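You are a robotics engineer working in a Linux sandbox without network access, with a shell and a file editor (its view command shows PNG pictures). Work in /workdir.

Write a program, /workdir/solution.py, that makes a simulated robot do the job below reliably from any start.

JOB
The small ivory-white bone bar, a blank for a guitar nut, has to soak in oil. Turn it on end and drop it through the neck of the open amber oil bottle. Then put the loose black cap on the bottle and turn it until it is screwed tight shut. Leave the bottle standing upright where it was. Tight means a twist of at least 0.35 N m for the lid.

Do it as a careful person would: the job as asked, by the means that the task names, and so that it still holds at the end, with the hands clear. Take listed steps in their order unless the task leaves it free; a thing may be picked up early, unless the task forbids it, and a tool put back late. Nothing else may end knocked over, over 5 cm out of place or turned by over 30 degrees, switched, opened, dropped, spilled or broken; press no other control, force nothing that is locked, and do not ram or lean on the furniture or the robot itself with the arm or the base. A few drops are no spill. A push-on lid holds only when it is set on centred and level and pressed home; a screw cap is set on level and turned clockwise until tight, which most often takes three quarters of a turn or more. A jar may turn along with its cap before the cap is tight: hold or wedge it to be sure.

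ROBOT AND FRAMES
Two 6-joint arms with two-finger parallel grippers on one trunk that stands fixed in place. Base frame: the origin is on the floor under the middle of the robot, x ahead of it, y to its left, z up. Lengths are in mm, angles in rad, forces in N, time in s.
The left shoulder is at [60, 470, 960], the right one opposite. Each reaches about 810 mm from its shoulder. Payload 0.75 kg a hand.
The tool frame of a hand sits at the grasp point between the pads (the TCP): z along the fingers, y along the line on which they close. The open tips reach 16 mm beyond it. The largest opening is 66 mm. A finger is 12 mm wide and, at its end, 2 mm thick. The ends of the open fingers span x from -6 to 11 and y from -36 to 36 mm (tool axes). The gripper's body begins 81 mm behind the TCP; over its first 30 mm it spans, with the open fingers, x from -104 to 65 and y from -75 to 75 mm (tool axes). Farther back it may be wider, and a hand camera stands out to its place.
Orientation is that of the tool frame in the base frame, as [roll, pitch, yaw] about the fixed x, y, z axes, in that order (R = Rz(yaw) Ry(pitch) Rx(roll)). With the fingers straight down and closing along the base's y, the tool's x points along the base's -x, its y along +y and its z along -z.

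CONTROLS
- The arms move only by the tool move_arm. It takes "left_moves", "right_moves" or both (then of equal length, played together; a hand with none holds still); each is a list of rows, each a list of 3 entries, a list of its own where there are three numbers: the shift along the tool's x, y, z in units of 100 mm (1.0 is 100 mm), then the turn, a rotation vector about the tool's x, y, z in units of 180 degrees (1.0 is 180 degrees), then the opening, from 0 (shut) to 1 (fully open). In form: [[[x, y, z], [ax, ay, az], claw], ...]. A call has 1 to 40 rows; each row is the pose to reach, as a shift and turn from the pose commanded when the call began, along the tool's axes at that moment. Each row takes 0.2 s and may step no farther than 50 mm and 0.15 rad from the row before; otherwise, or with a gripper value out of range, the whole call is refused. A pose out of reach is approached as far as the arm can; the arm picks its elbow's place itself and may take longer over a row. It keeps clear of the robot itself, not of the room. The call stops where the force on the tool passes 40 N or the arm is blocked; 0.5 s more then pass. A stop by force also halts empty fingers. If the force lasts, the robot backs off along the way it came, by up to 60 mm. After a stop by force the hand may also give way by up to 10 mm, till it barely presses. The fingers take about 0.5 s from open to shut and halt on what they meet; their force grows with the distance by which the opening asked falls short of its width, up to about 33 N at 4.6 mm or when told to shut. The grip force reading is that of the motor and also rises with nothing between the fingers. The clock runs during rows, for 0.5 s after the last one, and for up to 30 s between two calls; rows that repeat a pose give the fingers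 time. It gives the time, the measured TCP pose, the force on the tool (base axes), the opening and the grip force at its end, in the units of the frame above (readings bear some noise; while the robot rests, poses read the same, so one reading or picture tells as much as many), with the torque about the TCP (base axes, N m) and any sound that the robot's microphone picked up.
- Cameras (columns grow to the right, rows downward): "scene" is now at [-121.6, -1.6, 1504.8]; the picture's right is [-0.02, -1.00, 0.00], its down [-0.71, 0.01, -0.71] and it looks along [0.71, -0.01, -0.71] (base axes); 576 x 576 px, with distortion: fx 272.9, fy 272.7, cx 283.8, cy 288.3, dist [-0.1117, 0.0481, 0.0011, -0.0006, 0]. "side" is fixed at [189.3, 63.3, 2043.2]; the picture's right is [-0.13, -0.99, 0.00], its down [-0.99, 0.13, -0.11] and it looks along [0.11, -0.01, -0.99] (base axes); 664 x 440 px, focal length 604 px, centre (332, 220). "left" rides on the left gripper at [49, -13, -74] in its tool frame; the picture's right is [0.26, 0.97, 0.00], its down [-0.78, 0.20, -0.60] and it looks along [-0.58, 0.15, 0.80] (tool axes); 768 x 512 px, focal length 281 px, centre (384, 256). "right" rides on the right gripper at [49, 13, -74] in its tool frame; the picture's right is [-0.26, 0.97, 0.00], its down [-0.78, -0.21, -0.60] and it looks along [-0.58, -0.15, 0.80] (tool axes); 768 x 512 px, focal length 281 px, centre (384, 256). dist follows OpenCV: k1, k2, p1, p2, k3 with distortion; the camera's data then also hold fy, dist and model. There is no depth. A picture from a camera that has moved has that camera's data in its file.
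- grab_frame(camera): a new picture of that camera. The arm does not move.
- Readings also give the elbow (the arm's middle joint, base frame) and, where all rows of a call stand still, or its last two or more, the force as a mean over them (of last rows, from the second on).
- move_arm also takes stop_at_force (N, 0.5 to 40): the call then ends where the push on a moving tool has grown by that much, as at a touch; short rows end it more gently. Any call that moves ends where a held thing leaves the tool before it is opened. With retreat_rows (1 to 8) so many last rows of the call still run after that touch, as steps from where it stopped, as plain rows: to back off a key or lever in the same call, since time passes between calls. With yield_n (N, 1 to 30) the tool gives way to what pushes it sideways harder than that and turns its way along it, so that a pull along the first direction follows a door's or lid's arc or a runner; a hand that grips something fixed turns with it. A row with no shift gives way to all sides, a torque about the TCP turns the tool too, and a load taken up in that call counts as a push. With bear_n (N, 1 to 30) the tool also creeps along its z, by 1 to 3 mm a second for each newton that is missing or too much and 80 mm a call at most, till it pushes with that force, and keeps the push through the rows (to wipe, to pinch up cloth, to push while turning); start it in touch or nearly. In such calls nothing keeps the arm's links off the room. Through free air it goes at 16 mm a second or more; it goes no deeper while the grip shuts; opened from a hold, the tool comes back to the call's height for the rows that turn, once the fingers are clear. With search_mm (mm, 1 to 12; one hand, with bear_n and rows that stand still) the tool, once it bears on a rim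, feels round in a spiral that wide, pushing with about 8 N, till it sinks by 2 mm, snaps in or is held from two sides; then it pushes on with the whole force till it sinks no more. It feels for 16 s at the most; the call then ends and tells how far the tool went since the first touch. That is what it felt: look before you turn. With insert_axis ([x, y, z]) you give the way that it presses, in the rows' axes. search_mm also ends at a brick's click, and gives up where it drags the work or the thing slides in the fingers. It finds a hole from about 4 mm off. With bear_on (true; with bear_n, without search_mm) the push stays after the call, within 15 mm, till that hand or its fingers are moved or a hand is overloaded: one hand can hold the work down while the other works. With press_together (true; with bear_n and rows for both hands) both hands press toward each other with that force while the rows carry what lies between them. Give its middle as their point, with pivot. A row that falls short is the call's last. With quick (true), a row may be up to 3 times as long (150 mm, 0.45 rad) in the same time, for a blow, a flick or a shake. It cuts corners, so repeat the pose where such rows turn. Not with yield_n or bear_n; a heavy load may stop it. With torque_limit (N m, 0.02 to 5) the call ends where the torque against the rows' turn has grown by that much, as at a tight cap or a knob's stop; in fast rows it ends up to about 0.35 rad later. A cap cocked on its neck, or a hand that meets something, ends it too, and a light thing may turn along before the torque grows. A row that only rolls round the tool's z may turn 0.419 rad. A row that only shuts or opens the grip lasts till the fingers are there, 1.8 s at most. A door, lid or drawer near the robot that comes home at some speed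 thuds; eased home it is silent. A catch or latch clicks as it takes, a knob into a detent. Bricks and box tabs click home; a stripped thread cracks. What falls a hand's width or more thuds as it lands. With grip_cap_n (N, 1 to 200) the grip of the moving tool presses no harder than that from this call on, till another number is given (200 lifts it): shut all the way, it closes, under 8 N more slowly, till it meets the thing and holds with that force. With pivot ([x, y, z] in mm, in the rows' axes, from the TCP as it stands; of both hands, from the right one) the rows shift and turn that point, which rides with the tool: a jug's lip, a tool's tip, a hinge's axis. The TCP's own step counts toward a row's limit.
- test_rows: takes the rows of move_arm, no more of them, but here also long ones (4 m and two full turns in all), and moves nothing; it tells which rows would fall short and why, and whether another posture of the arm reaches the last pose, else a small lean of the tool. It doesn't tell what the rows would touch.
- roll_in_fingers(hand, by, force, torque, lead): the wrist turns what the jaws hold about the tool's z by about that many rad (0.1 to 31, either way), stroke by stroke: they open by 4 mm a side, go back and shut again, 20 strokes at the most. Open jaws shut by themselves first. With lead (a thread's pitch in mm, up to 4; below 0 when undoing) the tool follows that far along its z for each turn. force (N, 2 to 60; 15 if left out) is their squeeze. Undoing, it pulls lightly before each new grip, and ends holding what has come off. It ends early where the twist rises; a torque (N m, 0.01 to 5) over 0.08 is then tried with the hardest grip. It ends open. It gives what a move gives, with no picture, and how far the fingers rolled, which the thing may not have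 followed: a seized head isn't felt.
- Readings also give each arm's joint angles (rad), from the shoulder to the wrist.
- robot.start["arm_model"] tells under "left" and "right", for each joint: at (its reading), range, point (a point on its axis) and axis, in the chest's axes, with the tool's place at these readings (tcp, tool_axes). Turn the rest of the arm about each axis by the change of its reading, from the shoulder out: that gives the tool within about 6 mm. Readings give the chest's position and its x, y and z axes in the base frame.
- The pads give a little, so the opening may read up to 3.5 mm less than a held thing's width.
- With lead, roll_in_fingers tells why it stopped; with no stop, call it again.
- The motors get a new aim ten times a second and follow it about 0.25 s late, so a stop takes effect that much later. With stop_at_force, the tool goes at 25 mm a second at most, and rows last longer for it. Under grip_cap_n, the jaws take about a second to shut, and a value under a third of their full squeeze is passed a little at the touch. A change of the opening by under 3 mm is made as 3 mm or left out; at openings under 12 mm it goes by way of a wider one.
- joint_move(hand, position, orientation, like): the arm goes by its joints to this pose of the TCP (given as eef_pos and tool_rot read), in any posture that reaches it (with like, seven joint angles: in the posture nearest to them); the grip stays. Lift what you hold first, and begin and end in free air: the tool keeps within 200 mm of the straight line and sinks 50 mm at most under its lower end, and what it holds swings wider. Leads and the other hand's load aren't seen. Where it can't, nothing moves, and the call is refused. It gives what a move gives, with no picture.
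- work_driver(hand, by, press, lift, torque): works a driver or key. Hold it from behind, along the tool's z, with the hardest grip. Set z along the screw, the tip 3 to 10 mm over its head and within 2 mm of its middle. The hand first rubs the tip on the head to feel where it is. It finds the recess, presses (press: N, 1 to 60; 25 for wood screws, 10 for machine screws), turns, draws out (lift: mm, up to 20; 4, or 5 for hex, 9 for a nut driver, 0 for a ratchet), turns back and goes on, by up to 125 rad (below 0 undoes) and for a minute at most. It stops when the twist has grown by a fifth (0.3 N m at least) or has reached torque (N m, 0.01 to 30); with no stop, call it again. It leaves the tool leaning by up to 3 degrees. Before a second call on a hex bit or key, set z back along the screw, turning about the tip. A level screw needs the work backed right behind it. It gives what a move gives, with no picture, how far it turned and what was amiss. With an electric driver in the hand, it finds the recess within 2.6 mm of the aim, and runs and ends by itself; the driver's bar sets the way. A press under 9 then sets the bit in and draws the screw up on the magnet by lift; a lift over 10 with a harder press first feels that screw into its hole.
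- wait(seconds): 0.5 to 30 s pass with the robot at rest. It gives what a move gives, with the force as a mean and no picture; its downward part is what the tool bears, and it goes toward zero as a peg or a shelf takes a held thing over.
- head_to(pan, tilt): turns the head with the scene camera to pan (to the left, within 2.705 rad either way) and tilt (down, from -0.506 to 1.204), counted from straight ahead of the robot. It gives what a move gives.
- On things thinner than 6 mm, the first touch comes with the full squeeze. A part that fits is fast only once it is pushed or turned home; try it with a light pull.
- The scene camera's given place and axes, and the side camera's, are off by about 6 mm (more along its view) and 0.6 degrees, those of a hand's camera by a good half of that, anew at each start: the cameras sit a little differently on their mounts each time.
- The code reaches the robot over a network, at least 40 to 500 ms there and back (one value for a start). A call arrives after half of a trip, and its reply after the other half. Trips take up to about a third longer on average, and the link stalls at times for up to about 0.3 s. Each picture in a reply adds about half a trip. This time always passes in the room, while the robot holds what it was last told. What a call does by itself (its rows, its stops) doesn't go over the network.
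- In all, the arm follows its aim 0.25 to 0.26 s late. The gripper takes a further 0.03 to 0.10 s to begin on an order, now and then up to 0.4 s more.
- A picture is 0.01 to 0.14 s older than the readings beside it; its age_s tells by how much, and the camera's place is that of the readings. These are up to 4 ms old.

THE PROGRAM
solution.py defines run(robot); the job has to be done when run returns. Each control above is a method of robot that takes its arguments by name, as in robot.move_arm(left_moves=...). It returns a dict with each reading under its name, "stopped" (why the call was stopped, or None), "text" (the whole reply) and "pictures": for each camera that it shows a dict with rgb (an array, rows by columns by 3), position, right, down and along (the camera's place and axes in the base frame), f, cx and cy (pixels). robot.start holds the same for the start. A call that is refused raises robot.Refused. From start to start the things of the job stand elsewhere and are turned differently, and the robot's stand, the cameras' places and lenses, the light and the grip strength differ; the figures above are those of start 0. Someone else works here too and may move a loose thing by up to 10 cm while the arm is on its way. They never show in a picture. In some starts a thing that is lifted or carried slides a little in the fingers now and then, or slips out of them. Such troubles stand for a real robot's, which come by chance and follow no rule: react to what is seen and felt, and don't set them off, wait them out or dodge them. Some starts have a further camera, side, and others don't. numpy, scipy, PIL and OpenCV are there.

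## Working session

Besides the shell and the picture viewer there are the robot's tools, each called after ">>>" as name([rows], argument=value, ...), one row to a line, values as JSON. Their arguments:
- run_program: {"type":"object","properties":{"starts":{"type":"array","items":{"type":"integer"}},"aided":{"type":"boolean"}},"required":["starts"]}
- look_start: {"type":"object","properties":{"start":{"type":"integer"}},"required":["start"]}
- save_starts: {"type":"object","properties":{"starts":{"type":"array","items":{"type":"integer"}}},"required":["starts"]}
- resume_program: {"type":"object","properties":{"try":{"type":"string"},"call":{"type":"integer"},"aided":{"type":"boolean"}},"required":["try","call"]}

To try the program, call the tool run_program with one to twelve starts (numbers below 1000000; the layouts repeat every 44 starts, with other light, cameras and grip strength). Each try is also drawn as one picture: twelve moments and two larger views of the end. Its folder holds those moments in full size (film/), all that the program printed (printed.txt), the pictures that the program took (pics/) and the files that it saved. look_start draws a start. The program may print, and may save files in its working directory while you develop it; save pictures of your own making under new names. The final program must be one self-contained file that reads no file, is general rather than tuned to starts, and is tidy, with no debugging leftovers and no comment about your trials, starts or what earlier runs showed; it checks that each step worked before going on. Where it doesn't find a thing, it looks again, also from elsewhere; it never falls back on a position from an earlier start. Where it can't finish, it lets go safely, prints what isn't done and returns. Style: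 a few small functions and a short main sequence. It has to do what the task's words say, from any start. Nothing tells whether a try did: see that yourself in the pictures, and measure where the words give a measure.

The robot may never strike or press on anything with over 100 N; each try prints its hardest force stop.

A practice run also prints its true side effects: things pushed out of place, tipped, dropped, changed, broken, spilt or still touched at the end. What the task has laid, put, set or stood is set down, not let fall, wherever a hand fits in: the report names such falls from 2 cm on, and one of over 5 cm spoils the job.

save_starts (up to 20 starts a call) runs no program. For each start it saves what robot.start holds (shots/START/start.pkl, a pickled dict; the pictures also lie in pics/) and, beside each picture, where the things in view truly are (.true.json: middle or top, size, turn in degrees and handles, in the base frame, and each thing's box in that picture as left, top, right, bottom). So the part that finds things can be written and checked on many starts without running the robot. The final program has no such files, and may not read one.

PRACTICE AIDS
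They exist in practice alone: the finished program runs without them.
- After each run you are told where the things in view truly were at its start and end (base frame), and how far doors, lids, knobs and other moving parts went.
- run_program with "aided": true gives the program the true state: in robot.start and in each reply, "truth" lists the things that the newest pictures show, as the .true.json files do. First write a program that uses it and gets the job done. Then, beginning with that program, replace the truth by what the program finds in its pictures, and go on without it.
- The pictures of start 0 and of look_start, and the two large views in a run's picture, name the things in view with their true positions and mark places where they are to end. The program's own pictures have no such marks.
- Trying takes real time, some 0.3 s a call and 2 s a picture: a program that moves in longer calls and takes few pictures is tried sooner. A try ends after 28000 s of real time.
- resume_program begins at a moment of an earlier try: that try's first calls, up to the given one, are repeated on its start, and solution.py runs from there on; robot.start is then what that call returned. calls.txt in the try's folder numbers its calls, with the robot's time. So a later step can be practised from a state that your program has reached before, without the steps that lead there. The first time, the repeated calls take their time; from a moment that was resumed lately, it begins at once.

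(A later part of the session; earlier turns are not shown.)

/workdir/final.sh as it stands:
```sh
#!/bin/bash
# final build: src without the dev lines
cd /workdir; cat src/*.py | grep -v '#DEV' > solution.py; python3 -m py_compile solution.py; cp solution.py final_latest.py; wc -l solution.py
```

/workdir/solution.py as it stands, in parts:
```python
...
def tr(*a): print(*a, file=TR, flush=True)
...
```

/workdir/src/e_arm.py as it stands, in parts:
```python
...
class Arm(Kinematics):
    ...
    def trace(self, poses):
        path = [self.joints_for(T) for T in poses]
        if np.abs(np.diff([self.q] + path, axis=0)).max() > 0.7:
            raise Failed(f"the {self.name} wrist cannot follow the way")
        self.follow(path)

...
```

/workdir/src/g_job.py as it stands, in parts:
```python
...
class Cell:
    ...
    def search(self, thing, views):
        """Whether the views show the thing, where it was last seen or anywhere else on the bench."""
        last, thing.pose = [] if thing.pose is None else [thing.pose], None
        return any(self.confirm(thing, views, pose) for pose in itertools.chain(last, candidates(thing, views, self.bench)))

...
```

```bash
cd /workdir && echo "second grips:"; grep -h -A1 -E "grip 0 -> [0-9.]+ (1?[0-9]\.[0-9])N" runs/03[0248]_*/trace.txt | grep grip | awk '{print $7,$8}' | paste - - | awk '{print $2">"$4}' | tr '\n' ' '; echo; n=$(grep -n "pick cap" runs/038_start808660/trace.txt | head -1 | cut -d: -f1); sed -n "$((n+11)),$((n+62))p" runs/038_start808660/trace.txt | sed 's/blank \[[^]]*\] y[-0-9.]* t[0-9]* //' | cut -c1-150
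```

```text
second grips:
7.0N>33.1N 6.8N>30.9N 6.5N>32.7N 4.7N>31.2N 6.9N>33.4N 7.4N>31.3N 6.7N>32.7N 4.1N>31.7N 7.7N>32.9N 5.7N>31.1N 7.3N>28.6N 5.6N>27.4N 6.6N>27.9N 5.5N>26.8N 6.7N>32.9N 6.7N>32.4N 7.6N>33.0N 3.9N>31.4N 10.4N>9.7N 6.1N>28.4N 3.9N>33.3N 6.4N>30.8N 6.7N>7.0N 9.4N>9.1N 18.8N>18.3N 6.4N>30.7N 4.0N>31.3N 3.2N>33.2N 5.6N>30.7N 6.8N>31.1N 7.0N>30.5N 6.3N>31.5N 6.4N>32.0N 7.2N>33.2N 6.7N>32.5N 7.2N>33.0N 6.6N>31.7N 5.7N>29.8N 6.0N>28.6N 6.9N>6.9N 7.3N>31.2N 4.4N>3.6N 5.3N>24.9N 7.3N>33.5N 6.5N>30.6N 7.2N>29.6N 5.9N>29.1N 7.4N>32.7N 7.1N>32.9N 3.3N>30.0N 2.8N>33.1N 6.9N>31.4N 11.0N>11.4N 5.5N>31.7N 4.2N>5.0N 5.2N>30.5N 6.3N>27.6N 6.2N>26.1N 7.6N>32.8N 6.7N>31.2N 6.8N>29.8N 3.3N>28.1N 7.1N>33.6N 4.4N>31.5N 6.6N>31.1N 6.7N>29.9N 6.6N>33.0N 6.4N>31.0N 12.2N>11.8N 4.8N>31.2N 7.1N>32.7N 4.0N>31.8N 7.2N>32.7N 6.6N>31.6N 7.2N>32.3N 6.8N>29.7N 
#227(3) 397s r travel [ 316. -154. 1070.] q[ 1.1 -0.2  1.9 -0.5  0.8  0.7] err [ 2.1  1.  -2.1]
#231(4) 409s l travel [ 273.  -41. 1098.] q[ 1.2  0.1  1.7 -0.1  0.4 -2.7] err [ 0.9 -0.6  0.3]
#232(1) 410s r glide [ 313.9 -155.2 1064.7] err [ 1.7  0.8 -2.6] 0.8deg wd386 F[6. 9. 5.]
   truth #234 bottle [320.0, -149.0, 964.0] y-99.0 t0 lid [323.0, -148.0, 1051.0] y81.0 t1
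   truth #236 bottle [320.0, -149.0, 964.0] y-99.0 t0 lid [322.0, -148.0, 1051.0] y81.0 t1
   settle [234, 236] parts 2 64 [ 319.3 -152.4  900. ] moved [0.9 0.2 0. ] 0.0deg score 0.95
in hand [ 0.3 -0.1] 1d 0.78
#239(3) 416s r glide [ 313.9 -154.8 1050.7] err [-0.4 -0.2 -0.9] 0.4deg wd373 F[ 8. 13.  1.]
#240(1) 418s r glide [ 313.9 -154.8 1036.7] err [ 2.3  2.1 10.8] 1.8deg wd364 F[ 4.  8. 18.]
PECK [2. 2. 1.]
#243(3) 420s r glide [ 313.5 -154.4 1050.7] err [-0.5 -0.4  0.6] 0.2deg wd373 F[ -6. -10.  -4.]
#244(1) 422s r glide [ 313.5 -154.4 1036.7] err [ 2.2  1.8 10.9] 1.6deg wd364 F[-0.  5. 15.]
PECK [2. 2. 1.]
#246(2) 424s r glide [ 313.9 -155.5 1050.7] err [ 0.1 -0.3  0.4] 0.3deg wd373 F[ 2. -1. -8.]
#247(1) 426s r glide [ 313.9 -155.5 1036.7] err [ 0.9  4.1 10.8] 1.6deg wd364 F[ 1.  6. 16.]
PECK [1. 4. 1.]
#248(1) 427s r glide [ 313.9 -154.8 1064.7] err [-1.3 -0.2 -2.7] 0.4deg wd382 F[  1.   1. -10.]
   truth #250 bottle [321.0, -149.0, 964.0] y-98.0 t0 lid [320.0, -148.0, 1051.0] y81.0 t1
   truth #252 bottle [321.0, -149.0, 964.0] y-98.0 t0 lid [320.0, -148.0, 1052.0] y81.0 t1
   settle [250, 252] parts 2 64 [ 319.5 -152.2  900. ] moved [0.2 0.2 0. ] 0.0deg score 0.93
in hand [ 0.3 -0.4] -1d 0.79
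#254(2) 433s r glide [ 314.5 -153.9 1051.1] err [0.4 0.6 0.2] 0.2deg wd376 F[-1.  1.  6.]
#255(1) 435s r glide [ 314.5 -153.9 1037.1] err [ 2.8  2.5 10.4] 1.6deg wd367 F[ 3.  8. 19.]
PECK [3. 3. 0.]
#258(3) 438s r glide [ 313.  -154.8 1051.1] err [ 0.3  0.1 -0.4] 0.4deg wd375 F[ 0.  2. -7.]
#259(1) 439s r glide [ 313.  -154.8 1037.1] err [ 2.8  1.9 10.5] 1.8deg wd366 F[ 1.  2. 13.]
PECK [3. 2. 0.]
#262(3) 442s r glide [ 314.9 -155.2 1051.1] err [0.4 1.2 2. ] 0.4deg wd375 F[ 9. 12.  2.]
#263(1) 444s r glide [ 314.9 -155.2 1037.1] err [ 1.   3.6 10.4] 2.0deg wd366 F[ 4. 10. 17.]
PECK [1. 4. 0.]
#264(1) 445s r glide [ 314.  -154.6 1065.1] err [-0.8 -0.2 -2.3] 0.3deg wd385 F[  2.   1. -10.]
   truth #266 bottle [321.0, -148.0, 964.0] y-98.0 t0 lid [320.0, -148.0, 1053.0] y81.0 t0
   truth #268 bottle [321.0, -148.0, 964.0] y-98.0 t0 lid [320.0, -148.0, 1053.0] y81.0 t1
   settle [266, 268] parts 2 64 [ 319.9 -152.1  900. ] moved [0.4 0.2 0. ] 0.0deg score 0.95
in hand [-0.4  0.1] 1d 0.79
#270(2) 451s r glide [ 314.2 -153.2 1051. ] err [ 0.  -0.4  0.5] 0.4deg wd374 F[1. 1. 7.]
#271(1) 453s r glide [ 314.2 -153.2 1037. ] err [ 3.   2.5 10.6] 2.2deg wd365 F[ 3.  7. 20.]
PECK [3. 3. 1.]
#273(2) 455s r glide [ 313.9 -155.5 1051. ] err [ 0.4 -0.6  0.1] 0.1deg wd372 F[ -6. -11.  -7.]
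#274(1) 457s r glide [ 313.9 -155.5 1037. ] err [ 2.3  2.7 10.5] 1.6deg wd364 F[ 3.  6. 17.]
PECK [2. 3. 0.]
#275(1) 458s r glide [ 315.8 -153.9 1051. ] err [-0.2 -0.1 -0.7] 0.2deg wd374 F[ -7. -12.  -6.]
#276(1) 460s r glide [ 315.8 -153.9 1037. ] err [ 3.   2.3 10.6] 1.8deg wd365 F[ 2.  3. 15.]
PECK [3. 2. 1.]
#277(1) 461s r glide [ 314.5 -154.4 1065. ] err [-0.4  0.5 -2.1] 0.2deg wd383 F[  2.   1. -11.]
   truth #279 bottle [321.0, -148.0, 964.0] y-98.0 t0 lid [321.0, -147.0, 1054.0] y81.0 t1
   truth #281 bottle [321.0, -148.0, 964.0] y-98.0 t0 lid [321.0, -147.0, 1055.0] y81.0 t1
   settle [279, 281] parts 2 64 [ 320.1 -151.9  900. ] moved [0.1 0.2 0. ] 0.0deg score 0.93
in hand [ 0.3 -0.1] 0d 0.77
#284(3) 467s r glide [ 312.9 -153.8 1051. ] err [-0.6 -1.2 -2.4] 0.3deg wd372 F[ -6. -10.  -6.]
#285(1) 468s r glide [ 312.9 -153.8 1037. ] err [ 0.6 -0.1  0.6] 0.3deg wd363 F[-0.  1.  9.]
PECK [ 1. -0. -9.]
```

```bash
cd /workdir && python3 - <<'E'
import glob,re
for f in sorted(glob.glob('runs/0[23]*/trace.txt')):
    L=open(f).read().split('\n')
    for i in range(len(L)-1):
        a,b=(re.search(r'grip 0 -> ([\d.]+) ([\d.]+)N',l) for l in L[i:i+2])
        if a and b and float(b[2])<22 and float(b[1])>1:
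            nxt=[l for l in L[i+2:i+90] if l.startswith(('in hand','PECK','BAR AT','FAILED'))][:4]
            print(f[5:-10],a.groups(),b.groups(),L[i].split()[1],L[i+1].split()[1],nxt)
E
grep -l "keeps meeting" runs/0[23]*/printed.txt; grep -A8 "pick cap" runs/032_start10/trace.txt | grep grip
```

```text
024_start1 ('4.3', '11.0') ('4.3', '11.6') 177s 179s ['in hand [ 0.1 -0.   1.6] [ 0.   0.7 -0. ] 0.84', 'in hand [ 0.   0.  -0.1] [-0.  -0.2  0. ] 0.84', 'in hand [ 0.  -0.  -3.9] [ 0.  -0.6  0. ] 0.83', 'BAR AT [-4.4  0.5 -4. ]']
024_start1 ('4.7', '5.7') ('4.7', '5.4') 345s 346s ['in hand [-6.   0.   0.1] [0.  7.8 0. ] 0.84', 'in hand [-0.1  0.  -0. ] [ 0.  -0.5  0. ] 0.83', 'in hand [-0.3  0.  -0.3] [-0.  0.  0.] 0.78', 'BAR AT [ -0.9  -0.3 -14.3]']
024_start12 ('4.6', '5.5') ('4.6', '5.6') 231s 233s ['in hand [-2.3  0.  -0.1] [0.  2.3 0. ] 0.82', 'in hand [ 0.4 -0.  -0.3] [-0.  -0.7  0. ] 0.78', 'in hand [-0.1 -0.   1.1] [ 0.   0.5 -0. ] 0.71', 'BAR AT [  0.8  -1.1 -15. ]']
027_start9 ('4.7', '4.0') ('4.7', '4.2') 341s 342s ['in hand [-0.3 -0.4] 1d 0.75', 'PECK [ 1.  0. -9.]', 'PECK [  1.   1. -14.]', 'in hand [-0.5 -2.2] 1d 0.64']
030_start22 ('4.5', '10.4') ('4.5', '9.7') 234s 235s ['in hand [-3.2  1.6] 2d 0.76', 'PECK [ -1.  -0. -12.]', 'in hand [ 0.3 -1.4] -0d 0.65', 'BAR AT [ -2.   -0.3 -19.3]']
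032_start10 ('4.4', '6.7') ('4.4', '7.0') 83s 84s ['in hand [-15.8   9.6] 17d 0.22', 'in hand [19.4  4.6] -48d 0.50', 'in hand [-24.5  16.9] 52d 0.49', 'FAILED the bar is not seen in the fingers']
032_start10 ('8.1', '18.8') ('8.1', '18.3') 448s 449s ['in hand [-1.3 -1.8] -0d 0.69', 'PECK [ -0.   1. -11.]', 'in hand [-0.4 -1.5] 2d 0.67', 'BAR AT [  0.1   2.6 -20.7]']
032_start24 ('4.5', '6.9') ('4.5', '6.9') 273s 275s ['in hand [-2.2  2.6] 2d 0.84', 'PECK [-0. -2. -9.]', 'in hand [-0.4  0.2] 1d 0.82', 'BAR AT [  0.6  -3.1 -13.8]']
032_start25 ('4.7', '4.4') ('4.7', '3.6') 226s 227s ['in hand [-1.3 -1.7] -1d 0.65', 'PECK [  1.   0. -11.]', 'in hand [-1.   0.6] 2d 0.79', 'BAR AT [  2.   -0.2 -16.4]']
034_start26 ('4.3', '11.0') ('4.3', '11.4') 229s 230s ['in hand [-1.9  0.1] 2d 0.70', 'PECK [  0.  -1. -11.]', 'in hand [-2.3 -1.6] 6d 0.59', 'BAR AT [  0.9   2.8 -18.6]']
034_start27 ('4.6', '4.2') ('4.6', '5.0') 216s 218s ['in hand [-5.6  2.2] 5d 0.80', 'PECK [ 1. -1. -3.]', 'PECK [ -1.  -0. -11.]', 'in hand [0.8 1.1] -0d 0.74']
038_start261465 ('4.2', '12.2') ('4.2', '11.8') 226s 227s ['in hand [ 0.2 -1.2] 1d 0.87', 'PECK [ -0.   1. -11.]', 'in hand [ 0.4 -1.3] 0d 0.65', 'BAR AT [ -1.4  -0.2 -21. ]']
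runs/032_start10/printed.txt
runs/032_start13/printed.txt
runs/033_start27/printed.txt
runs/036_start845155/printed.txt
#268(1) 538s r grip 0 -> 27.0 6.4N
#269(1) 539s r grip 0 -> 26.6 30.7N
#440(1) 820s r grip 0 -> 27.4 4.0N
#441(1) 821s r grip 0 -> 26.6 31.3N
```

```bash
cd /workdir && ./final.sh && cp solution.py final_v9.py && rm -rf src_v9 && cp -r src src_v9 && diff final_v8.py solution.py; grep -c "#DEV\|tr(" solution.py; grep -n "tr(" solution.py | head; python3 - <<'E'
import glob,collections,random
used={int(d.split('start')[-1]) for d in glob.glob('runs/*_start*')}
c=collections.Counter(int(d.split('start')[-1])%44 for d in glob.glob('runs/03[3-9]_start*'))
order=sorted(range(44),key=lambda l:(c[l],l))
print([(l,c[l]) for l in order])
random.seed(909)
out=[]
for l in order[:24]:
    while True:
        s=l+44*random.randrange(100,22000)
        if s not in used: break
    out.append(s)
print(out[:12]); print(out[12:])
E
free -m | head -2
```

```text
1041 solution.py
504a505,508
>     def relax(self):
>         """Commands the middle of the joints' play: the hand stays where it is and bears on nothing."""
>         self.send([self.command, self.q + self.lag(self.q).mean(0)], [self.opening])
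> 
861a866
>     arm.relax()
1
444:            reply = getattr(self.robot, control)(**arguments)
[(0, 0), (8, 0), (11, 0), (12, 0), (14, 0), (15, 0), (16, 0), (19, 0), (21, 0), (22, 0), (1, 1), (2, 1), (4, 1), (5, 1), (6, 1), (7, 1), (9, 1), (10, 1), (13, 1), (18, 1), (20, 1), (23, 1), (24, 1), (25, 1), (29, 1), (31, 1), (35, 1), (36, 1), (37, 1), (39, 1), (41, 1), (42, 1), (43, 1), (17, 2), (26, 2), (27, 2), (30, 2), (32, 2), (33, 2), (34, 2), (38, 2), (3, 3), (28, 3), (40, 4)]
[301312, 961716, 577423, 940424, 311402, 345679, 18232, 904791, 421365, 545270, 591405, 745670]
[707920, 346109, 673382, 898267, 616053, 806398, 96945, 884418, 565728, 342299, 202776, 216461]
               total        used        free      shared  buff/cache   available
Mem:            3984         372        3520          13         325        3612
```

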